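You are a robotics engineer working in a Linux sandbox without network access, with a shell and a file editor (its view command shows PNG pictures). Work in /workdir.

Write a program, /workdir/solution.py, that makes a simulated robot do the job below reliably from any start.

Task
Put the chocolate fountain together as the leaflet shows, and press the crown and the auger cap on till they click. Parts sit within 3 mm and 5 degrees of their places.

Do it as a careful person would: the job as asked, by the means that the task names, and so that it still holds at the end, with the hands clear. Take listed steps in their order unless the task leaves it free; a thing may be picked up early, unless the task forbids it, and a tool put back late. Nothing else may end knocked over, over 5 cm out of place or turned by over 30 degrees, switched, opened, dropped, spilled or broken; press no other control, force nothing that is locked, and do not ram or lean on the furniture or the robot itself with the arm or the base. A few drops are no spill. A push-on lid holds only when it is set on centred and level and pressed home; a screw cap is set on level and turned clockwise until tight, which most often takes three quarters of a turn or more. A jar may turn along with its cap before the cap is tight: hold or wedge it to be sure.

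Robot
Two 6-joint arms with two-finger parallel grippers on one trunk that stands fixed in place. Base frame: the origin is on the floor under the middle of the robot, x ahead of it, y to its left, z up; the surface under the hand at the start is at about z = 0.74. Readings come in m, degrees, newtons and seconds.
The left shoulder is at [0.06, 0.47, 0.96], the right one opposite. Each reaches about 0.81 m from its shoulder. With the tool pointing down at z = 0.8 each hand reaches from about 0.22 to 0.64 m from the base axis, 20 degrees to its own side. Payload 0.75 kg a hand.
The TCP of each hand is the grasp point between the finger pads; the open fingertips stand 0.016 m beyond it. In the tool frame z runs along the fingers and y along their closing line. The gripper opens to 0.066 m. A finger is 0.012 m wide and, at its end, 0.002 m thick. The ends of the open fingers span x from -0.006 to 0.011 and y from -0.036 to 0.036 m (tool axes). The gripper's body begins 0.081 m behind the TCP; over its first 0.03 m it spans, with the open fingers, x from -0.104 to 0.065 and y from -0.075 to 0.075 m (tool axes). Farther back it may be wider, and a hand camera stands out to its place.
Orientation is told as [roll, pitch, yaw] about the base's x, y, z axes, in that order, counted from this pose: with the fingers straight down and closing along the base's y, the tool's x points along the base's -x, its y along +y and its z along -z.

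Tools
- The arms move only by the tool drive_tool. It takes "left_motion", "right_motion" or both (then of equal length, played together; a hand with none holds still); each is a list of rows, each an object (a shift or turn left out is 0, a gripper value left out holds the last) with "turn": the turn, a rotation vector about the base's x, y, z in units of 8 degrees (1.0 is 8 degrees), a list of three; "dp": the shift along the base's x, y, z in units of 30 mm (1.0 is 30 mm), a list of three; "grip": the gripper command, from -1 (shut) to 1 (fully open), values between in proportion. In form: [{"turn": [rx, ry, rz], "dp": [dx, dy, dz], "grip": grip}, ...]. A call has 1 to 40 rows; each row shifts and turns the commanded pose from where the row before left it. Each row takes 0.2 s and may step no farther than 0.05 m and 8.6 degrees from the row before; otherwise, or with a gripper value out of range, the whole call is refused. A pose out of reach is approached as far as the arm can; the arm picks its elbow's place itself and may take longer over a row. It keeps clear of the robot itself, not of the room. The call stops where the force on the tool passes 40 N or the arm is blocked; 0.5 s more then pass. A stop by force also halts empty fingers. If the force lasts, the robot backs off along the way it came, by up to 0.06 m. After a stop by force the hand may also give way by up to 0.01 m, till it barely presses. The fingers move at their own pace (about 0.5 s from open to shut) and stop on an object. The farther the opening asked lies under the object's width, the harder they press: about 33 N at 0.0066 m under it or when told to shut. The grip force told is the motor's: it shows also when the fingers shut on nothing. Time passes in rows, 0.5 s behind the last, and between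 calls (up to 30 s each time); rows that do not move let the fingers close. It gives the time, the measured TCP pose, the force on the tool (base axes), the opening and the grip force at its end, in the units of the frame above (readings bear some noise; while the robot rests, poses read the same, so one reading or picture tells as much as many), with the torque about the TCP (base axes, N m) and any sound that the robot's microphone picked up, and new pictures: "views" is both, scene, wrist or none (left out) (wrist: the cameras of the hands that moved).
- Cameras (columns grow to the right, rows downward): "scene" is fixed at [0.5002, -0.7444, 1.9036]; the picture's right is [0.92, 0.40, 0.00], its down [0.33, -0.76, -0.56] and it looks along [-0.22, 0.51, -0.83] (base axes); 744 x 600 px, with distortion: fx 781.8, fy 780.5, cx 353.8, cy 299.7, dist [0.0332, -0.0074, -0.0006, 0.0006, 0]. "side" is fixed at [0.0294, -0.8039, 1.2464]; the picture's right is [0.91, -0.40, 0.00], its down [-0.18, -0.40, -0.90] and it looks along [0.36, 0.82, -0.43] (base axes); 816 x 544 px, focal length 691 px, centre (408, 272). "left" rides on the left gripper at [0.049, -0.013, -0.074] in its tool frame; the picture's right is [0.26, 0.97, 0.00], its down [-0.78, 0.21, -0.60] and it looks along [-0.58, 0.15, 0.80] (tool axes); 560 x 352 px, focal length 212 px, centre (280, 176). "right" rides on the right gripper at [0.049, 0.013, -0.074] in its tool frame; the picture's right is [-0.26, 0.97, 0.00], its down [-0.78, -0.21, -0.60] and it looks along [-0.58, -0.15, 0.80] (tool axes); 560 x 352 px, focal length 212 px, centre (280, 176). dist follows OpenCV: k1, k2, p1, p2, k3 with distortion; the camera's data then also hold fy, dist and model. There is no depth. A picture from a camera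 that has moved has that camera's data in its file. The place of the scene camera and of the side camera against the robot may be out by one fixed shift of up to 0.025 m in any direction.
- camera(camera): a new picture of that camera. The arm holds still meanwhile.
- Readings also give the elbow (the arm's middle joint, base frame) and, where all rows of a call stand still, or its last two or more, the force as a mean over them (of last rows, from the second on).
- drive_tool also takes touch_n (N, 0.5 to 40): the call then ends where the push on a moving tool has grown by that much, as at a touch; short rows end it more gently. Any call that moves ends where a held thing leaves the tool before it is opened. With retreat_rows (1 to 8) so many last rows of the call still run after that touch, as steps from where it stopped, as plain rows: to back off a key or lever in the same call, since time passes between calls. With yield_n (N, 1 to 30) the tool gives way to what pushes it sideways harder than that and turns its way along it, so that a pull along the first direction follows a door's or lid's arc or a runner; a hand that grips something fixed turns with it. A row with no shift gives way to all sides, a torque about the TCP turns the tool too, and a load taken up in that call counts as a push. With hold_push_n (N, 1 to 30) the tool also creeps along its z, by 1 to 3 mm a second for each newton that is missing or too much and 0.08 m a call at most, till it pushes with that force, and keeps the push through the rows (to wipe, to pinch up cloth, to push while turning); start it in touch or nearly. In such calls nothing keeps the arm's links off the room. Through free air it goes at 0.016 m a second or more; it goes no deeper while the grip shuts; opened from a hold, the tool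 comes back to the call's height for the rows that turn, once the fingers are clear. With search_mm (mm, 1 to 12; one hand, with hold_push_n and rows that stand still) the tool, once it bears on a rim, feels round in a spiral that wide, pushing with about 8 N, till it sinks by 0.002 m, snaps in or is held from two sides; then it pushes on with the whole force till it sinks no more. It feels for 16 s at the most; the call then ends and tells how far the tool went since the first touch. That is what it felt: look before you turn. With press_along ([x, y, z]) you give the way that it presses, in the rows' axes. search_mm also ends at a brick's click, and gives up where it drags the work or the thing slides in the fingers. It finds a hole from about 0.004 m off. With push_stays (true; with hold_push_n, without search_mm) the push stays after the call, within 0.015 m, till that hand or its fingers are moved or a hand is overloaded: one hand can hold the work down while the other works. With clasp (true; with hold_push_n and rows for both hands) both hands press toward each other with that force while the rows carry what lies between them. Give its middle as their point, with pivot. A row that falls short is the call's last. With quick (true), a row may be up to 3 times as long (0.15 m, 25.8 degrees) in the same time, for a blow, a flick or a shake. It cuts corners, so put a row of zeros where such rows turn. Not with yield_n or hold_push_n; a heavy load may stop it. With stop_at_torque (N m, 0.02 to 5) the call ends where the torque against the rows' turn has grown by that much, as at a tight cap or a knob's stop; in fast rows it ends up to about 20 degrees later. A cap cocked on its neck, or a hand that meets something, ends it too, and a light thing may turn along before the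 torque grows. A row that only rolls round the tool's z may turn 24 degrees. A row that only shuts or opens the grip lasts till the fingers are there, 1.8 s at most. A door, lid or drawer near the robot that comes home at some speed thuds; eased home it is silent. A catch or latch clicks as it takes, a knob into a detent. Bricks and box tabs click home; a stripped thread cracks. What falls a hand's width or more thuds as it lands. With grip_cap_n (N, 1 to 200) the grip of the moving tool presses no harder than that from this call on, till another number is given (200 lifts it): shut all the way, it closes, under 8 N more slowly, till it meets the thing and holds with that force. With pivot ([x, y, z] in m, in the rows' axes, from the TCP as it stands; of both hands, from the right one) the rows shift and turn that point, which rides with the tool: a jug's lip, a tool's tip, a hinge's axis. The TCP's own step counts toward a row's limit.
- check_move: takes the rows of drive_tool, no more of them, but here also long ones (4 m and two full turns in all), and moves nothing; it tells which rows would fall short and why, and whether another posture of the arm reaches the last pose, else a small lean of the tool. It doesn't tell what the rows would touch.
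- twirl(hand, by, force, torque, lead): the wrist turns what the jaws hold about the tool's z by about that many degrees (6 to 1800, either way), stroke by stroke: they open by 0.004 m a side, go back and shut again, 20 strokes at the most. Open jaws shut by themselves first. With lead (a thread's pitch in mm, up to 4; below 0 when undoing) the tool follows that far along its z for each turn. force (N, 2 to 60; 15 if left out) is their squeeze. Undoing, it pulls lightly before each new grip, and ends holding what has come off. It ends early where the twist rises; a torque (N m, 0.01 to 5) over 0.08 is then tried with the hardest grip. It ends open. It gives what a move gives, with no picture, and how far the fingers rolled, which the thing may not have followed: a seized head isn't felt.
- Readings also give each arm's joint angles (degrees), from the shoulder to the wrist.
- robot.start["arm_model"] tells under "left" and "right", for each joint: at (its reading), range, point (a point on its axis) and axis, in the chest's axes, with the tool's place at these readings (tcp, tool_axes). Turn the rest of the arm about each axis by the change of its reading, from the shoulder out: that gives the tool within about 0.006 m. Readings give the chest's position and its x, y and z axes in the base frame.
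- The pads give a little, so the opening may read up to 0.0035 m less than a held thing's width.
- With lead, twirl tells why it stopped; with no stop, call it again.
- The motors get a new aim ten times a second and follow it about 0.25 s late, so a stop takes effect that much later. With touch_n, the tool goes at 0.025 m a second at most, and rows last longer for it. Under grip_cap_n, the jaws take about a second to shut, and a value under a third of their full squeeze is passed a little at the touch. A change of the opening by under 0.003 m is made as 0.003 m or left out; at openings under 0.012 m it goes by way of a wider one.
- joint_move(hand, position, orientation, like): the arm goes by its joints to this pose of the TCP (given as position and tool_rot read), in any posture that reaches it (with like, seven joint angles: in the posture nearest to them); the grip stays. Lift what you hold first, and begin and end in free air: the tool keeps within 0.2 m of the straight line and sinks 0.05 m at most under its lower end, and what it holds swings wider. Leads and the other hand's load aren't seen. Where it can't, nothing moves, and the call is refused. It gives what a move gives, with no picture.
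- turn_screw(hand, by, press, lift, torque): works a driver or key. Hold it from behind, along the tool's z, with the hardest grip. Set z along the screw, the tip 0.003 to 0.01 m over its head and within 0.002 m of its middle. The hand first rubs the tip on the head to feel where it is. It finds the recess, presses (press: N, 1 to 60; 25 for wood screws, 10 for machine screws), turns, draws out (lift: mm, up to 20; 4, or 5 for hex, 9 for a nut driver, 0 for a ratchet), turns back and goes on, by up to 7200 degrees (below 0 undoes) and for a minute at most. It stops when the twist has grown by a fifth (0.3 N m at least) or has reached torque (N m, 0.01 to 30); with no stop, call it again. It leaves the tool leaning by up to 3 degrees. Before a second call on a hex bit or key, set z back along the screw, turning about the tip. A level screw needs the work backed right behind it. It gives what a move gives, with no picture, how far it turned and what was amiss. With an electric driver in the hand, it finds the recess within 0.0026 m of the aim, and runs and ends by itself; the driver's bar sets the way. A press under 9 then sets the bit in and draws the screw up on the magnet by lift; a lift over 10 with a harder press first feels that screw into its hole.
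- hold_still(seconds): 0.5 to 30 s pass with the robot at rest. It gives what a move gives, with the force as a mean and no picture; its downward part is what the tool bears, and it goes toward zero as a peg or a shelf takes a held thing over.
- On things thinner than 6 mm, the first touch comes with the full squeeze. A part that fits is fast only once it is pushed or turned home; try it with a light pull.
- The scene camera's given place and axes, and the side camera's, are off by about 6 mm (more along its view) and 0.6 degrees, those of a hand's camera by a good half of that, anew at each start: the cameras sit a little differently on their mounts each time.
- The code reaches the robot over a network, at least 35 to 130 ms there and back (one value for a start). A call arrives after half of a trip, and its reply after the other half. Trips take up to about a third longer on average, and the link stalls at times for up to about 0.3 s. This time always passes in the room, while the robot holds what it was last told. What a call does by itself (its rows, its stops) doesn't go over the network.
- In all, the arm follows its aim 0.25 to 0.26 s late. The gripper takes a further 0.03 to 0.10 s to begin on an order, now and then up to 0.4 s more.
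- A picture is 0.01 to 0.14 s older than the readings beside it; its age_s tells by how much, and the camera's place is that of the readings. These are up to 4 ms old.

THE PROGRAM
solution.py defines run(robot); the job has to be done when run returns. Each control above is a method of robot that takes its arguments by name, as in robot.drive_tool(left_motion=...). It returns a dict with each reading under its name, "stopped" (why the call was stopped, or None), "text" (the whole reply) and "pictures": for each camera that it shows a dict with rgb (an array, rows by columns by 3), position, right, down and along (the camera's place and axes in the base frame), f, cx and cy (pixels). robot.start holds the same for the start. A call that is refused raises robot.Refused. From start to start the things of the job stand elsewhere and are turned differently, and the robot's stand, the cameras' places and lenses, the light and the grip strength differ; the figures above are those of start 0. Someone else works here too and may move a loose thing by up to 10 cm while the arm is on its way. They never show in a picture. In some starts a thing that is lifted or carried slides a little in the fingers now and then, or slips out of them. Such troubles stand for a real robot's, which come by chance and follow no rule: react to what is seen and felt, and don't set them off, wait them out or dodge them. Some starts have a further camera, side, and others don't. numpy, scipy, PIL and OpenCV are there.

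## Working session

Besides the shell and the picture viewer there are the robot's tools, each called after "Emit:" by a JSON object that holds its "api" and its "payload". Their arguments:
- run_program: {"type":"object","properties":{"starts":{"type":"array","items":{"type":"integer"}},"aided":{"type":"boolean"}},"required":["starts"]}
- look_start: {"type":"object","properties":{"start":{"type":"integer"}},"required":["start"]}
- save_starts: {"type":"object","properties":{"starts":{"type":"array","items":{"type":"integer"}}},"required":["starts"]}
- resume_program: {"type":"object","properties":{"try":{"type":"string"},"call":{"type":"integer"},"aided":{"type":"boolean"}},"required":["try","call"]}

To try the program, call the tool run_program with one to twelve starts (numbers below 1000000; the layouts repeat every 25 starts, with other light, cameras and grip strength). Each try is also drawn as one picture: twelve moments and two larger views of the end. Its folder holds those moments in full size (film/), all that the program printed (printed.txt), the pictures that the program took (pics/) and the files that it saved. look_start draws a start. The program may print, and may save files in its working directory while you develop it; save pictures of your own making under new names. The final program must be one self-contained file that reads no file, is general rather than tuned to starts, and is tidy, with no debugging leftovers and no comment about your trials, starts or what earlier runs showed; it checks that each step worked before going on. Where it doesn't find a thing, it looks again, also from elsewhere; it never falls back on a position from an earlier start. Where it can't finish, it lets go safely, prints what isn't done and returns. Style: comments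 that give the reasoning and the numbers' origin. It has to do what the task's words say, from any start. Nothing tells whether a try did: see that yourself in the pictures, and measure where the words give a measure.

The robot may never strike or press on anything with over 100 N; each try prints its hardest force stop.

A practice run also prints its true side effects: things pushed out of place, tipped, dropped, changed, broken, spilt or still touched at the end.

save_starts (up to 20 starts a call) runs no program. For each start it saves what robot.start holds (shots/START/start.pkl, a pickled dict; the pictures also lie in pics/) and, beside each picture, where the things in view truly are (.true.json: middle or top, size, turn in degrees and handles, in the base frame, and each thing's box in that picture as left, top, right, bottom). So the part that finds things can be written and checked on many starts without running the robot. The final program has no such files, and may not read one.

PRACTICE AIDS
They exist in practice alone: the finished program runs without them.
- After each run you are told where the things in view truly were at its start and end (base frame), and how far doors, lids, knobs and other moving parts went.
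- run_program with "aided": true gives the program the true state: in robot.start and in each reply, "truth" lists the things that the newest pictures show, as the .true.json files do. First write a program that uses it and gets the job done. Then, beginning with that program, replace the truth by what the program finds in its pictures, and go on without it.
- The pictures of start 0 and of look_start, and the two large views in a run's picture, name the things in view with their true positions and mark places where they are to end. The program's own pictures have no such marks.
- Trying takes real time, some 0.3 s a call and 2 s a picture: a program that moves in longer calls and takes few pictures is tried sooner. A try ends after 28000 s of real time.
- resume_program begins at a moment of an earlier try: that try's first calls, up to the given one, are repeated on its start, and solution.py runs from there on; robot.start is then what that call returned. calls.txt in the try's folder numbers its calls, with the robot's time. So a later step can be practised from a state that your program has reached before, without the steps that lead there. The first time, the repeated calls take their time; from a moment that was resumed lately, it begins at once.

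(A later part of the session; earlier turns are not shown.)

```bash
cd /workdir; cat src/e_see.py src/f_room.py
```

```text
# ---------------------------------------------------------------------------
# Finding the parts on the table
# ---------------------------------------------------------------------------

TABLE = 0.74
WOOD, PLAIN, DARK, RED, BLUE = range(5)

# What is seen round a standing part: (colour, radius, height) of some rings, in mm.
MARKS = {
    "base": [(PLAIN, 40, 70), (PLAIN, 72, 85), (RED, 45, 30)],
    "bearing": [(BLUE, 9, 8), (WOOD, 22, 0)],
    "auger": [(PLAIN, 5, 12), (PLAIN, 5, 45), (WOOD, 22, 0), (WOOD, 30, 0), (WOOD, 40, 0), (WOOD, 25, 30)],
    "tower": [(DARK, 8, 168), (PLAIN, 20, 40), (WOOD, 36, 0)],
    "large tier": [(PLAIN, 28, 15), (PLAIN, 45, 15), (WOOD, 66, 0)],
    "medium tier": [(PLAIN, 28, 15), (PLAIN, 37, 15), (WOOD, 56, 0)],
    "small tier": [(PLAIN, 21, 30), (PLAIN, 28, 15), (WOOD, 46, 0)],
    "spacer": [(DARK, 21, 8), (WOOD, 5, 0), (WOOD, 33, 0)],
    "crown": [(RED, 12, 15), (RED, 22, 15), (WOOD, 40, 0)],
    "cap": [(DARK, 3, 8), (DARK, 3, 15), (WOOD, 20, 0)],
}


def ramp(value, low, high):
    return np.clip((value - low) / (high - low), 0, 1)


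def colours(view):
    """For each pixel how much it looks like each colour, and last whether the fingers leave it free."""
    if "colours" not in view.cache:
        logs = np.log(cv2.GaussianBlur(view.rgb, (0, 0), 0.7) + 0.04)
        # Ratios of the channels hardly change with the light; the wood's own show the camera's cast.
        warm, pale, level = logs[..., 0] - logs[..., 1], logs[..., 1] - logs[..., 2], logs.mean(2)
        woody = (warm > 0.08) & (warm < 0.45) & (pale > 0.17) & (pale < 0.6)
        usual = [np.median(a[woody]) if woody.mean() > 0.02 else b for a, b in ((warm, .21), (pale, .3), (level, -.6))]
        warm, pale, level = warm - usual[0], pale - usual[1], level - usual[2]
        other = ramp(np.hypot(warm, pale), 0.1, 0.24)
        red, blue = ramp(warm - pale, 0.35, 0.7), ramp(-warm - pale, 0.8, 1.2)
        dark = ramp(-level, 0.35, 0.8) * (1 - red) * (1 - blue)
        columns, rows = np.meshgrid(*[np.arange(2, n, 4) for n in view.size])
        R, eye = view.frame.world()
        rays = np.c_[(np.c_[columns.ravel(), rows.ravel()] - view.centre) / view.focal, np.ones(rows.size)]
        free = cv2.erode(view.clear(eye + rays @ R.T).reshape(rows.shape).astype(np.float32), None)
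        view.cache["colours"] = np.dstack([(1 - other) * (1 - dark), other * (1 - red) * (1 - blue) * (1 - dark), dark,
                                           red, blue, cv2.resize(free, tuple(view.size))]).astype(np.float32)
    return view.cache["colours"]


class Chart:
    """Top-down maps of the colours that the views see at some heights over a stretch of the table."""

    CELL = 2.5 * MM

    def __init__(self, views, low, high):
        self.views, self.layers = views, {}
        self.grid = np.stack(np.meshgrid(*[np.arange(a, b, self.CELL) for a, b in zip(low, high)], indexing="ij"), -1)

    def layer(self, height):
        if height not in self.layers:
            points = np.dstack([self.grid, np.full(self.grid.shape[:2], TABLE + height * MM)])
            total, weights = 0, 1e-2
            for view in self.views:
                pixels, way = view.project(points), points - view.frame.world()[1]
                seen = view.sample(pixels, colours(view)[..., :3]), view.sample(pixels, colours(view)[..., 3:])
                # Near and steep views show the most and are hidden the least.
                weight = seen[1][..., 2] * view.inside(pixels) * way[..., 2] ** 2 / (way ** 2).sum(-1) ** 2
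                total, weights = total + weight[..., None] * np.dstack(seen), weights + weight
            self.layers[height] = (total / weights[..., None]).astype(np.float32)
        return self.layers[height]

    def bare(self, radius):
        """Places 20 mm apart where there is nothing but wood within this radius."""
        size = 2 * int(radius / self.CELL) + 1
        wood = cv2.erode(cv2.blur(self.layer(0)[..., WOOD], (5, 5)), np.ones((size, size), np.uint8))
        return [np.r_[place, TABLE] for place in self.grid[::8, ::8][wood[::8, ::8] > 0.5]]

    def candidates(self, name, count, taken=()):
        """The places, clear of the bodies `taken`, whose colours suit the part best."""
        score = np.ones(self.grid.shape[:2])
        for body in taken:
            away = np.linalg.norm(self.grid - body.world()[1][:2], axis=-1)
            score *= away > body.shape.radius + 0.5 * SHAPES[name].radius
        for colour, radius, height in MARKS[name]:
            steps = np.arange(-int(radius * MM / self.CELL) - 2, int(radius * MM / self.CELL) + 3)
            ring = np.exp(-(np.hypot(*np.meshgrid(steps, steps)) - radius * MM / self.CELL) ** 2)
            score = score * np.maximum(cv2.filter2D(self.layer(height)[..., colour], -1, ring / ring.sum()), 0)
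        score = score ** (1 / len(MARKS[name]))
        found = []
        while len(found) < count and score.max() > 0.1:
            place = self.grid.reshape(-1, 2)[score.argmax()]
            found.append(np.r_[place, TABLE])
            score = score * (np.linalg.norm(self.grid - place, axis=-1) > 1.2 * SHAPES[name].radius + 5 * MM)
        return found


def leeway(body, aside, up, lean):
    """Take a part's pose as the expected one, from which a fit may shift and lean it by about this much."""
    body.expect([aside, aside, up, lean, lean, body.shape.SPIN])


def on_table(body):
    leeway(body, 5 * MM, 0.02 * MM, 0.01 * DEG)


def standing(name, place):
    """A frame for a part that stands upright at this place."""
    body = Frame(t=place, shape=SHAPES[name])
    body.name = name
    return body


def facing(views, body, count):
    """The views that show a body largest."""
    def worth(view):
        points = body.t + np.outer([0.1, 0.5, 0.9], UP * body.shape.height)
        share = (view.inside(view.project(points)) & view.clear(points)).mean()
        return share / np.linalg.norm(points[1] - view.frame.world()[1]) ** 2
    return sorted((view for view in views if worth(view) > 0), key=worth, reverse=True)[:count]


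def align(views, body, others, shifts, blur=1.2):
    """Shift a body, and turn it if it is the auger, to where its edges fit best.  Gives how well."""
    start, tried = body.R, []
    for turn in np.arange(0, 360, 60 if isinstance(body.shape, Screw) else 360) * DEG:
        body.R = start @ rot_z(turn)
        tried.append((*best_shift(views, body, others, shifts, blur), body.R))
    shift, score, body.R = max(tried, key=lambda t: t[1])
    body.t = body.t + shift
    return score


def sighting(views, name, place, others, within):
    """A part standing near this place, fitted to the views.  Its `merit` is the share of its edges that they show."""
    body = standing(name, place)
    views = facing(views, body, 5)
    align(views, body, others, across(within, max(1.5 * MM, within / 10)))
    on_table(body)
    found, share = Fit(views, [body], others, (3, 2, 1.5)).support()
    body.merit = share * found / (found + 6)   # a few points may match by chance
    return body


def find_again(view, body, others):
    """Fit a part to one close picture, from a hand whose height too may be off.  Gives the match's merit.

    The part's size in the picture tells its distance, for its outline is known to 0.15 mm.
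    """
    R, t, tried = body.R, body.t, []
    for rise, shifts in product((0, -6 * MM, 6 * MM), (across(7 * MM, MM), across(21 * MM, 1.5 * MM))):
        body.R, body.t = R, t + rise * UP
        align([view], body, others, shifts, blur=2.0)
        leeway(body, 8 * MM, 3.5 * MM, 0.5 * DEG + 0.1 * np.hypot(*R[:2, 2]))
        body.t0[2] = t[2]
        fit = Fit([view], [body], others, (4, 3, 2, 1.5, 1.5), size_doubt=0.15 * MM / body.shape.bound)
        # The farther from where the part was, the likelier a chance match.
        tried.append((fit.support()[1] - 6 * np.linalg.norm(body.t - t), body.R, body.t))
    merit, body.R, body.t = max(tried, key=lambda t: t[0])
    return merit


def apart(a, b):
    """The gap between two parts on the table."""
    return np.linalg.norm((a.world()[1] - b.world()[1])[:2]) - a.shape.radius - b.shape.radius


class Calibration(Fit):
    """A fit in which the hands' poses err as the joints' offsets do: one step of a Kalman filter.

    `scatter` is how far each view's pose may be off beyond that (shift, turn).
    """

    def __init__(self, views, base, bodies, blocks, reaches, scatter):
        self.rig = views[0].arm.rig
        self.H = np.zeros((6 * len(views) + 6, 15))
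        self.H[-6:-3, 12:] = np.eye(3)
        for i, view in enumerate(views):
            j = 6 * self.rig.arms.index(view.arm)
            view.tool.R0, view.tool.t0, J = forward(view.arm.shoulder, view.read + view.arm.offset)
            self.H[6 * i:6 * i + 6, j:j + 6] = J
        noise = np.r_[np.tile(np.repeat(scatter, 3), len(views)), [0.01 * MM] * 3, [0.01 * DEG] * 3]
        self.expected = self.H @ self.rig.doubt @ self.H.T + np.diag(noise ** 2)
        super().__init__(views, bodies, blocks, reaches, ([view.tool for view in views] + [base], self.expected))

    def accept(self):
        """Take over what the fit has shown of the offsets and the base."""
        n = len(self.expected)
        gain = self.rig.doubt @ self.H.T @ np.linalg.inv(self.expected)
        change = gain @ np.concatenate([frame.offset() for frame in self.free[:n // 6]])
        self.rig.doubt = self.rig.doubt - gain @ (self.expected - self.cov[:n, :n]) @ gain.T
        for arm, more in zip(self.rig.arms, change[:12].reshape(2, 6)):
            arm.offset = arm.offset + more
        self.free[n // 6 - 1].expect(None)


FAR_VIEWS, NEAR_VIEWS = (0.7 * MM, 0.25 * DEG), (0.12 * MM, 0.06 * DEG)
WORK_AREA = (0.15, -0.62), (0.66, 0.56)   # as far as the hands can work


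def find_base(views, base, mounted, guesses, doubt):
    """Put the base where the views show it, and shift them, by up to `doubt` (rad), till they agree on it."""
    tried = []
    for base.t in guesses + Chart(views, *WORK_AREA).candidates("base", 10):
        tried.append((align(facing(views, base, 8), base, mounted, across(24 * MM, 4 * MM), blur=3.0), base.t))
    if not tried:
        return False
    base.t = max(tried, key=lambda t: t[0])[1]
    on_table(base)
    for view in facing(views, base, len(views)):
        R = view.frame.world()[0]
        shifts = np.linalg.norm(base.t - view.tool.t) * lattice((R[:, 0], doubt, 0.006), (R[:, 1], doubt, 0.006))
        shift, score = best_shift([view], base, mounted, shifts)
        view.tool.t = view.tool.t - shift * (score > 0.27)
    return Calibration(views, base, [base] + mounted, [], (6, 5, 4, 3, 2, 2), FAR_VIEWS).support()[1] > 0.3


def find_parts(views, names, known, least):
    """The named parts as far as the views show them with this merit; no two get the same place.

    The likeliest places are tried first, and there only a match beyond doubt is taken.
    """
    chart, wanted, found = Chart(views, *WORK_AREA), list(names), []
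    for count, needed in ((3, 0.55), (15, least)):
        seen = [sighting(views, name, place, known + found, 5 * MM + 0.2 * SHAPES[name].radius)
                for name in SHAPES if name in wanted for place in chart.candidates(name, count, known + found)]
        for body in sorted(seen, key=lambda body: -body.merit):
            if body.name in wanted and body.merit > needed and all(apart(body, b) > -8 * MM for b in found + known):
                wanted.remove(body.name)
                found.append(body)
    return found


# ---------------------------------------------------------------------------
# Room for the hands
# ---------------------------------------------------------------------------

def skin(corners, spacing):
    """Points on the surface of the convex solid with these corners (mm)."""
    corners, points = np.array(corners, float), {}
    for a, b, c in corners[ConvexHull(corners).simplices]:
        n = int(max(np.linalg.norm([a - b, b - c, c - a], axis=1)) / spacing) + 1
        for i, j in zip(*np.triu_indices(n + 1)):
            point = a + i / n * (b - a) + (n - j) / n * (c - a)
            points.setdefault(tuple(np.round(point / spacing)), point)
    return np.vstack([corners, list(points.values())]) * MM


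def box(x, y, z):
    return [[a, b, c] for a in x for b in y for c in z]


FINGER_SKIN = np.vstack([skin(FINGER_BLADE, 8), skin(FINGER_KNUCKLE, 14)])
# The fingers' rail, the housings on either side of it, and the motors up to the wrist.
BODY_SKIN = np.vstack([skin(box((-30, 30), (-75, 75), (-81, -115)), 14),
                       skin(box((-104, -30), (-28, 28), (-96, -150)), 12),
                       skin(box((30, 65), (-25, 25), (-81, -111)), 14),
                       skin(box((-40, 40), (-45, 45), (-115, -240)), 22)])
DISTANCES = {}


def distances(shape):
    """The distance from a part in mm, tabled by radius and by height from 100 mm under its foot."""
    if shape not in DISTANCES:
        free = np.ones((400, 200), np.uint8)
        cv2.fillPoly(free, [np.round(shape.rz / MM + [0, 100]).astype(np.int32)], 0)
        if isinstance(shape, Screw):
            free[100:100 + round(shape.high / MM), :round(shape.radius / MM) + 1] = 0
        DISTANCES[shape] = cv2.distanceTransform(free, cv2.DIST_L2, cv2.DIST_MASK_PRECISE)
    return DISTANCES[shape]


def distance(points, bodies):
    """The least distance of the points from these bodies; anything over 0.1 m counts as that."""
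    least = 0.1
    for body in bodies:
        R, t = body.world()
        local = (points - t) @ R / MM
        radius, height = np.hypot(local[:, 0], local[:, 1]) + 0.5, local[:, 2] + 100.5
        near = (radius < 200) & (height >= 0) & (height < 400)
        if near.any():
            gap = distances(body.shape)[height[near].astype(int), radius[near].astype(int)].min() * MM
            # A tall part that stands free falls at a touch, so it gets a wider berth.
            least = min(least, gap - 4 * MM * (body.parent is None and body.shape.height > 0.15))
    return least


def hull_points(body):
    """Points round a part, in its parent's frame."""
    turns = np.arange(12) * 30 * DEG
    heights = np.linspace(0, body.shape.height, 2 + int(body.shape.height / 0.02))
    ring = body.shape.radius * np.c_[np.cos(turns), np.sin(turns), 0 * turns]
    return (ring + heights[:, None, None] * UP).reshape(-1, 3) @ body.R.T + body.t


def sweep(arm, path, opening, load=None):
    """Points along a path of joint angles: on the fingertips and the load, the shanks, the body, in the forearm."""
    finger = FINGER_SKIN + [0, opening / 2, 0]
    finger = np.vstack([finger, finger * [1, -1, 1]])
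    at_tip = finger[:, 2] > -8 * MM
    tips = np.vstack([finger[at_tip]] + ([hull_points(load)] if load else []))
    poses = [forward(arm.shoulder, q)[:2] for q in path]
    forearm = [np.linspace(arm.shoulder + rot_z(q[0]) @ rot_y(q[1]) @ UPPER_ARM, t - HAND * R[:, 2], 12)
               for q, (R, t) in zip(path, poses)]
    return [np.vstack([points @ R.T + t for R, t in poses])
            for points in (tips, finger[~at_tip], BODY_SKIN)] + [np.vstack(forearm)]


class Room:
    """What stands on the table, and how far a hand stays from it."""

    LEAFLET_TOP, CLUTTER_TOP = TABLE + 0.27, TABLE + 0.19
    PLATFORM = 0.17, 0.835   # front edge and top of the plate that the arms stand on

    def __init__(self):
        self.base, self.mounted, self.loose, self.bare = standing("base", TABLE * UP), [], [], []
        # Leaflets stand behind the parts and other things beside them, so no more is taken
        # to be free than the parts themselves show: how far back and how far out, right and left.
        self.back, self.out = np.zeros(2), np.zeros(2)

    def widen(self):
        self.back = np.maximum(self.back, self.base.t[0] + self.base.shape.radius + 12 * MM)
        for body in self.loose:
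            side = int(body.t[1] > 0)
            self.back[side] = max(self.back[side], body.t[0] + body.shape.radius + 18 * MM)
            self.out[side] = max(self.out[side], abs(body.t[1]))

    def take_off(self, body):
        """Count a part on the fountain as a loose one, so that it is fetched and fitted again."""
        body.parent, body.R, body.t = None, *body.world()
        self.loose.append(body)

    def on_fountain(self, body):
        """Whether a loose part is up on the fountain rather than on the table."""
        return body.t[2] > self.base.t[2] + 0.03

    def fountain(self):
        return [self.base] + self.mounted

    def bodies(self):
        return self.fountain() + self.loose

    def bounds(self, points):
        """The least distance of the points from the leaflets, the things beside them and the platform."""
        x, y, z = points.T
        # The right leaflet leans away from the robot, the left one towards it.
        right = np.maximum((self.back[0] - x) * 0.85 + (z - TABLE) * 0.5, y - 0.02)
        left = np.maximum(self.back[1] - x, -0.02 - y)
        leaflets = np.maximum(np.minimum(left, right), z - self.LEAFLET_TOP)
        side = (y > 0).astype(int)
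        clutter = np.max([self.back[side] - 0.05 - x, self.out[side] + 0.07 - abs(y), z - self.CLUTTER_TOP], axis=0)
        return min(leaflets.min(), clutter.min(), np.maximum(x - self.PLATFORM[0], z - self.PLATFORM[1]).min())

    def clearance(self, arm, path, opening, load=None, held=None, touched=()):
        """The least gap round a hand and its load along a path of joint angles.

        The fingers may touch the body that they are to hold (`held`) and the
        table; their tips may also touch the bodies that are `touched`.
        """
        tips, shanks, body, forearm = sweep(arm, path, opening, load)
        others = [b for b in self.bodies() if b is not held]
        return min(distance(tips, [b for b in others if b not in touched]), distance(shanks, others),
                   distance(body, self.bodies()), distance(forearm, self.bodies()) - 0.04,
                   self.bounds(np.vstack([tips, shanks, body])), body[:, 2].min() - TABLE + 4 * MM)

    def route(self, arm, start, end, point, opening, load=None):
        """Joint angles from one (place, attitude) up, across and down to another, and their clearance up there."""
        best = None, -1
        lowest = max(start[0][2], end[0][2])
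        for z in np.arange(lowest, max(lowest + MM, 1.15), 0.025):
            up, down = ascent(arm, *start, z, point), ascent(arm, *end, z, point)
            stops = up + down[::-1]
            legs = [arm.line(a, b, point) for a, b in zip(stops, stops[1:])]
            if up and down and all(good for _, good in legs[1:]):
                clearance = self.clearance(arm, sum((path for path, _ in legs[1:-1]), []), opening, load)
                if clearance > best[1] + MM:
                    best = sum((path for path, _ in legs), []), clearance
            if best[1] > 25 * MM:
                break
        return best


def ascent(arm, place, attitude, z, point):
    """Stops from a pose up to a height and out of its yaw; the last stretch slants if the arm is too near or far."""
    ahead, away = attitude * [1, 1, 0], (place - arm.shoulder)[:2]
    # The wrist can be raised furthest about 0.33 m from the shoulder.
    easy = np.r_[arm.shoulder[:2] + unit(away) * (0.33 + HAND * np.sin(attitude[0])), z]
    for low in np.linspace(z, place[2], 2 + int((z - place[2]) / 0.02)):
        top = np.r_[place[:2], low]
        if arm.line((top, attitude), (top, ahead), point)[1]:
            return [(place, attitude), (top, attitude), (top, ahead)] + [(easy, ahead)] * int(low < z)
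    return []
```

```bash
cd /workdir; cat src/g_plan.py
```

```text
# ---------------------------------------------------------------------------
# The steps, and how each part is taken
# ---------------------------------------------------------------------------

# The leaflet's order.  Heights of the part's foot over the table, in mm, from the parts' sizes: where it comes
# to rest, what it has to pass over, and where its bore meets its guide (the part of that step, else the base).
Step = namedtuple("Step", "name seat over mouth guide")
STEPS = [Step("bearing", 78, 102, 102, None), Step("auger", 86, 102, 102, None), Step("tower", 66, 264, 220, 1),
         Step("large tier", 106, 264, 234, 2), Step("spacer", 136, 264, 234, 2), Step("medium tier", 148, 264, 234, 2),
         Step("spacer", 178, 264, 234, 2), Step("small tier", 190, 264, 234, 2),
         Step("crown", 225.7, 264, 253, 1), Step("cap", 253, 264, 264, 1)]

# Where each part is gripped: its width there and the heights that suit (mm), and the hand's best tilt (degrees).
# The hand leans so that it passes beside the tower, and so that its camera sees the part's foot.
Hold = namedtuple("Hold", "width heights tilt")
HOLDS = {"bearing": Hold(27, [8], 30), "auger": Hold(27, [100, 120], 40), "tower": Hold(36, [90, 110], 45),
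         "large tier": Hold(46, [26], 48), "medium tier": Hold(46, [26], 40), "small tier": Hold(46, [26], 40),
         "spacer": Hold(46, [8.5], 40), "crown": Hold(52, [20], 35), "cap": Hold(18, [15], 35)}

# What is pressed home: at what height over its foot and with what opening (mm), with what part of the fingers,
# at what tilts.  The fingertips stand in the crown's cup on either side of the shaft.  The cap has so much play that
# it would tip under them and miss its catch, so the fingers' flat underside is laid on it.
Press = namedtuple("Press", "height opening point tilts")
PRESSES = {"crown": Press(14.1, 20, TIP, range(25, 71, 5)), "cap": Press(20, 4, FLANK, [80])}

# Gaps round the hand.  It comes within about 3 mm of where it is meant to go.
AMPLE, ENOUGH, LEAST = 12 * MM, 7 * MM, 3 * MM
HOVER = 45 * MM   # the hand looks again from this far before it closes in
YAWS = [0] + [side * yaw for yaw in range(15, 151, 15) for side in (1, -1)]


def open_for(name):
    return min(WIDEST, (HOLDS[name].width + 18) * MM)


class Grasp:
    """A way to take a part, or to set it down: the arm, how high up the fingers close, and the hand's attitude."""

    def __init__(self, arm, body, height, attitude, awkward=0.0):
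        self.arm, self.body, self.height, self.attitude, self.clearance = arm, body, height, attitude, -1
        self.joints, self.within = backward(arm.shoulder, self.place(), attitude, PAD)
        self.axes = forward(arm.shoulder, self.joints)[0]
        # How much another grasp is to be preferred, counted in degrees of tilt from the best one.  The part
        # may hang aslant; and the farther the arm is stretched, the more it sags unknown to its readings.
        tilt, roll, _ = upright(self.axes.T @ body.R[:, 2])
        self.awkward = (awkward + (abs(tilt - HOLDS[body.name].tilt * DEG) + 2 * abs(roll) + 0.3 * abs(attitude[2])) / DEG
                        + 20 * straight([self.joints], 10 * DEG)
                        + max(0, np.linalg.norm(body.t - arm.shoulder) - 0.65) / (5 * MM))

    def place(self):
        return self.body.t + self.height * self.body.R[:, 2]

    def hover(self):
        return self.place() - HOVER * self.axes[:, 2]

    def try_out(self, room, beat):
        """Find the least gap while the hand comes down, closes in and goes up, unless it can't beat a given one."""
        def gap(path):   # on the fountain the fingers have to make do with any gap at all
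            slack = LEAST * room.on_fountain(self.body)
            return room.clearance(self.arm, path, open_for(self.body.name), held=self.body) + slack

        if self.within and gap([self.joints]) > beat:
            place, hover, turned, ahead = self.place(), self.hover(), self.attitude, self.attitude * [1, 1, 0]
            over, top = (np.r_[low[:2], max(1.03, place[2])] for low in (hover, place))
            stops = [(over, ahead), (over, turned), (hover, turned), (place, turned), (top, turned), (top, ahead)]
            legs = [self.arm.line(a, b, PAD, 0.03) for a, b in zip(stops, stops[1:])]
            if all(good for _, good in legs):
                self.clearance = gap(sum((path for path, _ in legs), []))


def best_grasp(room, bodies, holds):
    """The handiest grasp with ample room, else the roomiest, else None.

    `holds` lists (arm, height, tilt, how awkward that is later on).
    """
    grasps = [Grasp(arm, body, height, np.array([tilt, 0, yaw * DEG]), awkward)
              for body in bodies for arm, height, tilt, awkward in holds for yaw in YAWS]
    best = None
    for grasp in sorted(grasps, key=lambda g: g.awkward):
        beat = max(gap_of(best) + MM, LEAST)
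        grasp.try_out(room, beat)
        if grasp.clearance > beat:
            best = grasp
        if gap_of(best) >= AMPLE:
            break
    return best


def gap_of(grasp):
    return grasp.clearance if grasp else 0.0


def lowering(room, arm, step, attitude, point, height=0):
    """How a hand would lower a part that it holds with this point, so many mm above the part's foot.

    Gives its joint angles down to the mouth and on to the seat, whether the
    arm can follow them, and the least gap, also when the fingers let go.
    """
    top, mouth, seat = ((room.base.t + (z + height) * MM * UP, attitude)
                        for z in (step.over + 18, step.mouth - 10, step.seat))
    (upper, good), (lower, also_good) = arm.line(top, mouth, point, 0.03), arm.line(mouth, seat, point, 0.03)
    gap = min(room.clearance(arm, upper + lower, HOLDS[step.name].width * MM, touched=room.fountain()),
              room.clearance(arm, lower[-1:], open_for(step.name), touched=room.fountain()))
    # The arm must still reach if the part pivots a little and needs steeper fingers to be upright.
    steeper = backward(arm.shoulder, top[0], attitude - [6 * DEG, 0, 0], point)[1]
    return upper, lower, good and also_good and steeper, gap


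def grasp_for(room, arms, step):
    """The best grasp with which this step's part can be taken, and also lowered onto its seat and let go."""
    hold, holds = HOLDS[step.name], []
    for arm, height, tilt in product(arms, hold.heights, np.radians(range(hold.tilt - 25, hold.tilt + 26, 5))):
        upper, lower, good, gap = lowering(room, arm, step, np.array([tilt, 0, 0]), PAD, height)
        if good and gap > ENOUGH:
            # The fine moves at the mouth suffer most from a straight wrist.
            holds.append((arm, height * MM, tilt, 30 * straight(upper[-1:], 14 * DEG) + 12 * straight(lower, 9 * DEG)))
    bodies = [body for body in room.loose if body.name == step.name]
    return best_grasp(room, [body for body in bodies if room.on_fountain(body)] or bodies, holds)


def free_spots(room, body):
    """Bare places among the parts where there is most room for this one."""
    def gap(spot):
        moved = standing(body.name, spot)
        return min([0.07, room.bounds(hull_points(moved)) + 0.02]
                   + [apart(moved, other) - other.shape.height / 8 for other in room.bodies() if other is not body])

    spots = [spot for spot in room.bare if abs(spot[1]) <= room.out[int(spot[1] > 0)]
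             and spot[0] > room.PLATFORM[0] + 0.07 and np.linalg.norm(spot - body.t) > 0.03 and gap(spot) > 0.025]
    chosen = []
    for spot in sorted(spots, key=lambda spot: 0.05 * np.linalg.norm(spot - body.t) - gap(spot)):
        if all(np.linalg.norm(spot - other) > 0.035 for other in chosen):
            chosen.append(spot)
    return chosen[:12]


def way_out(room, arms, step, beat):
    """Two grasps that move the step's part, or one that is in its way, so that the step has more room; or None."""
    wanted, best = [body for body in room.loose if body.name == step.name], None
    for body in sorted(room.loose, key=lambda body: min(apart(body, other) for other in wanted))[:4]:
        hold, start = HOLDS[body.name], body.t
        own = next(later for later in STEPS[len(room.mounted):] if later.name == body.name)
        take = best_grasp(room, [body], [(arm, height * MM, tilt * DEG, 0) for arm in arms for height in hold.heights
                                         for tilt in range(0, hold.tilt + 16, 10)])
        for spot in free_spots(room, body) if gap_of(take) > beat else []:
            body.t = spot
            put = best_grasp(room, [body], [(take.arm, take.height, take.attitude[0], 0)])
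            gap = min(take.clearance, gap_of(put), AMPLE)
            for later in {step, own}:
                if gap > beat:
                    gap = min(gap, gap_of(grasp_for(room, arms, later)))
            body.t = start
            if gap > beat:
                put.body = standing(body.name, spot)
                beat, best = gap, (take, put)
            if beat >= min(AMPLE, take.clearance):
                break
        if beat >= AMPLE:
            break
    return best
```

```bash
cd /workdir; sed -n 1,250p src/h_job.py
```

```text
# ---------------------------------------------------------------------------
# The job
# ---------------------------------------------------------------------------

# Stops from which a hand looks over its half of the table: bearing, distance from the shoulder, tilt.
FIRST_LOOK = [(12, 0.22, 0), (45, 0.24, 0), (64, 0.36, 5), (60, 0.47, 0), (58, 0.42, 30), (38, 0.33, 22), (12, 0.3, 15)]
SECOND_LOOK = [(-12, 0.25, 10), (18, 0.37, 0), (40, 0.43, 0), (50, 0.5, 15), (78, 0.45, 5), (70, 0.31, 15)]
PARKED = 15, 0.22, 1.07
# Where the idle hand may watch from: its tilt, and its distance from the fountain's axis along the fingers.
WATCH_POINTS = [(50, 0.135), (42, 0.15), (50, 0.165), (35, 0.17), (42, 0.19), (28, 0.19), (28, 0.23), (18, 0.25)]


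def loosen(held, shift, turn):
    """Allow a held part to have slid and pivoted between the pads by about this much."""
    lever = np.eye(6)
    lever[:3, 3:] = np.cross(np.eye(3), held.t - PAD).T
    cov = lever @ np.diag(np.r_[shift, shift / 2, shift, [turn] * 3] ** 2) @ lever.T
    if isinstance(held.shape, Screw):
        cov[3:, 3:] += 0.2 ** 2 * np.outer(held.R[:, 2], held.R[:, 2])
    held.expect(cov)


def leant(attitude):
    """The attitude rolled so that what was upright in the hand leans 17 degrees to the left, or as far as it can."""
    return attitude - [0, np.arcsin(min(0.7, np.sin(17 * DEG) / np.sin(attitude[0]))), 0]


class Job:
    """One hand fetches and fits a part while the other one watches from the side."""

    def __init__(self, robot):
        self.rig, self.room = Rig(robot), Room()
        self.arms = self.rig.arms
        self.arm, self.grasp, self.held = self.arms[0], None, None   # the working arm, and the part in its hand
        self.base_seen, self.done = False, 0

    def idle(self):
        return self.arms[self.arms.index(self.arm) - 1]

    # --- getting about

    def travel(self, arm, place, attitude, point=TCP, opening=None):
        load = self.held if arm is self.arm else None
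        path, clearance = self.room.route(arm, arm.meant(point), (place, attitude), point, opening or arm.opening(), load)
        if clearance < LEAST:
            raise Trouble(f"the {arm.name} hand has no free way")
        arm.attitude = attitude
        arm.follow(path, opening)

    def park(self, arm):
        if np.linalg.norm(arm.meant()[0] - arm.around(*PARKED)) > 0.02:
            self.travel(arm, arm.around(*PARKED), LEVEL, opening=None if self.held and arm is self.arm else WIDEST)

    def withdraw(self, arm):
        """From wherever a hand has ended, take it up into free air and begin anew there."""
        loaded = self.held is not None and arm is self.arm
        if not loaded and arm.where()[2] < 1.05 and self.base_seen:
            arm.grip(min(WIDEST, arm.opening() + 18 * MM))
        point = self.held.t if loaded else TCP
        arm.shift(max(0, 1.025 + 0.035 * (not loaded) - arm.where(point)[2]) * UP)
        R, t = arm.pose()
        attitude = self.level() if loaded else np.r_[min(np.arccos(-R[2, 2]), 0.7), 0, 0]
        away = (t - arm.shoulder)[:2]
        reach = np.clip(np.linalg.norm(away), *(np.array([0.22, 0.4]) + HAND * np.sin(attitude[0])))
        arm.swing(np.r_[arm.shoulder[:2] + reach * unit(away), max(t[2], 1.08)], attitude)

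    # --- looking

    def survey(self):
        """Look over the table with the empty hands for the base and the loose parts; if need be, twice."""
        names = [step.name for step in STEPS[len(self.room.mounted):]]
        z = 1.04 + 0.03 * (len(self.room.mounted) > 1)   # over the leaflets, and over the auger once that stands
        views = []
        for arm in self.arms:   # the offsets change with the posture
            arm.offset = arm.survey_offset
        for stops in (FIRST_LOOK, SECOND_LOOK):
            for arm in self.arms:
                arm.move(arm.around(*PARKED), LEVEL, opening=WIDEST)
                for bearing, away, tilt in stops:
                    arm.move(arm.around(bearing, away, z), np.array([tilt * DEG, 0, 0]))
                    views.append(arm.look())
                arm.move(arm.around(*PARKED), LEVEL)
            found = self.locate(views, names)
            if found and len(self.room.loose) == len(names):
                break
        if not found:
            raise Trouble("the base is not to be seen")

    def locate(self, views, names):
        """Find the base and the named parts in the views, and with them the arms' offsets."""
        room, before = self.room, self.room.base.t
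        self.rig.doubt = Rig.FIRST_DOUBT / (9 if self.base_seen else 1)
        if not find_base(views, room.base, room.mounted, *(([before], 0.02) if self.base_seen else ([], 0.12))):
            room.base.t = before
            return False
        # The parts that are found at first bring the views into line, so that all can be found.
        # A true part then shows over half of its edges, a look-alike among the other things about a third.
        for least, reaches in ((0.35, (6, 5, 4, 3, 2)), (0.42, (3, 2, 1.5))):
            parts = find_parts(views, names, room.fountain(), least)
            for body in parts:
                on_table(body)
            fit = Calibration(views, room.base, room.fountain() + parts, [], reaches, FAR_VIEWS)
        fit.accept()
        for arm in self.arms:
            arm.survey_offset = arm.offset
        if self.base_seen:   # only a clear match is followed in among the other things
            parts = [body for body in parts if body.merit > 0.52 or room.bounds(hull_points(body)) > 0]
        for body in room.loose:   # what is out of sight now stays where it was last seen
            if sum(b.name == body.name for b in parts) < names.count(body.name) and all(apart(body, b) > 0 for b in parts):
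                parts.append(body)
        room.loose, self.base_seen = parts, True
        room.bare = Chart(views, *WORK_AREA).bare(0.025)
        room.widen()
        return True

    def watch(self, step, point=None):
        """Bring the idle hand to where it sees the step's guide, clear of everything and of the working hand.

        That one may have a `point` of its tool to take down the guide.
        """
        arm, room, attitude, path = self.idle(), self.room, self.arm.attitude, [self.arm.goal]
        if point is not None:
            path = self.arm.line(*((self.on_axis(step, z), attitude) for z in (step.over + 40, step.seat)), point)[0]
            if step.guide == 2:
                path.append(backward(self.arm.shoulder, self.on_axis(step, step.mouth), leant(attitude), point)[0])
        working = cKDTree(np.vstack(sweep(self.arm, path, WIDEST, self.held)))
        best = ENOUGH, None, None
        for tilt, away in WATCH_POINTS:
            attitude = np.array([tilt * DEG, 0, 0])
            q, within = backward(arm.shoulder, self.on_axis(step, max(step.seat, step.mouth - 50)), attitude, away * UP)
            if within and best[0] < 20 * MM and not straight([q]):
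                gap = min(room.clearance(arm, [q], WIDEST),
                          working.query(np.vstack(sweep(arm, [q], WIDEST)))[0].min() - 10 * MM)
                best = max(best, (gap, q, attitude), key=lambda option: option[0])
        if best[1] is not None:
            place = forward(arm.shoulder, best[1])[1]
            if np.linalg.norm(arm.meant()[0] - place) > 0.015:
                self.travel(arm, place, best[2], opening=WIDEST)

    def look_both(self):
        """A picture from each hand, the working one first."""
        views = [self.arm.look(), self.idle().look()]
        views[0].fingers = views[1].fingers = views[0].fingers + views[1].fingers
        return views

    def observe(self, views, more=()):
        """Fit the fountain, these further bodies and the arms' offsets to close pictures."""
        for view in views:
            # The offsets change with the posture and the load, those of the wrist most.
            moved = min(1, np.linalg.norm(view.read - view.arm.seen_at) / 0.5) + 0.05
            joints = 6 * self.arms.index(view.arm) + np.arange(6)
            self.rig.doubt[joints, joints] += moved * np.radians([0.06, 0.1, 0.1, 0.25, 0.25, 0.25]) ** 2
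            view.arm.seen_at = view.read
        self.rig.doubt[[12, 13], [12, 13]] += (0.2 * MM) ** 2
        fountain = self.room.fountain()
        for reaches in ((8, 6, 4, 3, 2, 1.5), (14, 11, 8, 6, 4, 3, 2, 1.5)):
            fit = Calibration(views, self.room.base, fountain + list(more), self.room.loose, reaches, NEAR_VIEWS)
            lost = [view for view in views if fit.missed(fountain, view)]
            if not lost:
                break
            for view in lost:   # the play in a nearly straight wrist can roll a picture by two degrees
                rolls = 6 * self.arms.index(view.arm) + np.array([3, 5])
                self.rig.doubt[rolls, rolls] += (1.5 * DEG) ** 2
        if fit.support(fountain)[1] < 0.25:
            raise Trouble("the fountain is not where it was")
        fit.accept()
        return fit

    def still_held(self):
        """Whether the opening says that the part is still between the fingers."""
        return self.arm.opening() > (HOLDS[self.held.name].width - 8) * MM

    def see_held(self, view, shift, turn):
        """Find the part in its hand's picture, for it may have slid or pivoted.  Gives the share of its edges seen."""
        held, others = self.held, self.room.fountain()
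        if not self.still_held():
            raise Trouble(f"the {held.name} is gone from the hand")

        def fitted(*reaches):
            fit = Fit([view], [held], others, (*reaches, 6, 4, 3, 2, 1.5))
            return fit.merit(), fit.support()[1], held.R, held.t

        held.parent, R, t = view.tool, held.R, held.t
        loosen(held, shift, turn)
        best = first = fitted(8)
        # A long part may slide far down without leaving the fingers, and most of its outline stays the same.
        is_long = held.shape.height > 0.1
        if first[1] < 0.45 or is_long:
            for angle in np.arange(-32, 33, 8) * DEG if first[1] < 0.45 else [0]:
                for drop in np.arange(0, 61 if is_long else 1, 12) * MM:
                    held.R = rot_y(angle) @ R
                    held.t = PAD + rot_y(angle) @ (t - PAD) - drop * held.R[:, 2]
                    axes = view.tool.R
                    shifts = lattice((axes[:, 0], 12 * MM, MM), (axes[:, 2], 12 * MM, MM))
                    held.t = held.t + best_shift([view], held, others, shifts, blur=2.0)[0] @ axes
                    loosen(held, 2 * MM, 4 * DEG)
                    best = max(best, fitted(), key=lambda tried: tried[0])
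            held.R, held.t = (best if best[0] > first[0] + 8 else first)[2:]
            loosen(held, 2 * MM, 2 * DEG)
        return best[1]

    def measure(self, shift=0.7 * MM, turn=0.7 * DEG):
        """Find out how the held part stands to the fountain."""
        views = self.look_both()
        self.see_held(views[0], shift, turn)
        self.observe(views, [self.held])

    # --- taking a part and letting go of it

    def fetch(self, step):
        """Take the step's part; first make room if the hand can't get at it."""
        if not any(body.name == step.name for body in self.room.loose):
            raise Trouble(f"the {step.name} is not to be seen")
        grasp = grasp_for(self.room, self.arms, step)
        if gap_of(grasp) < ENOUGH:
            move = way_out(self.room, self.arms, step, max(LEAST, gap_of(grasp) + 2 * MM))
            if move:
                self.pick(move[0])
                self.set_down(move[1])
                grasp = grasp_for(self.room, self.arms, step)
        if grasp is None:
            raise Trouble(f"no hand can get at the {step.name}")
        self.pick(grasp)

    def pick(self, grasp):
        arm, body, room = grasp.arm, grasp.body, self.room
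        self.arm, opening = arm, open_for(body.name)
        self.park(self.idle())
        self.travel(arm, grasp.hover(), grasp.attitude, PAD, opening)
        # From close by the part is found again, as this hand sees it and in case it has been moved.
        if find_again(arm.look(), body, [other for other in room.bodies() if other is not body]) < 0.3:
            room.loose.remove(body)
            raise Trouble(f"the {body.name} is not where it was")
        back = (grasp.hover() - grasp.place()) / 3
        arm.settle(grasp.place() + back / 2, grasp.attitude, PAD, 2 * MM, back=back)
        arm.move(grasp.place(), point=PAD, step=0.004, free=False)   # the fingertips may meet the table
        arm.grip(0)
        room.loose.remove(body)
        # The pads give by up to 3.5 mm.
        if not -6 < arm.opening() / MM - HOLDS[body.name].width < 3:
            raise Trouble(f"the fingers didn't close well on the {body.name}")
        R, t = arm.pose()
        self.grasp, self.held = grasp, Frame(R.T @ body.R, R.T @ (body.t - t), shape=body.shape)
        self.held.name = body.name
        self.held.t[1] -= (self.held.t + grasp.height * self.held.R[:, 2])[1]   # the fingers centre it
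        arm.move(arm.meant(PAD)[0] + 0.04 * UP, point=PAD, step=0.012)
        if self.see_held(arm.look(), 2 * MM, 3 * DEG) < 0.3:
            arm.move(grasp.place(), point=PAD, step=0.008, free=False)
            self.release()
            raise Trouble(f"what the fingers took doesn't look like the {body.name}")
```

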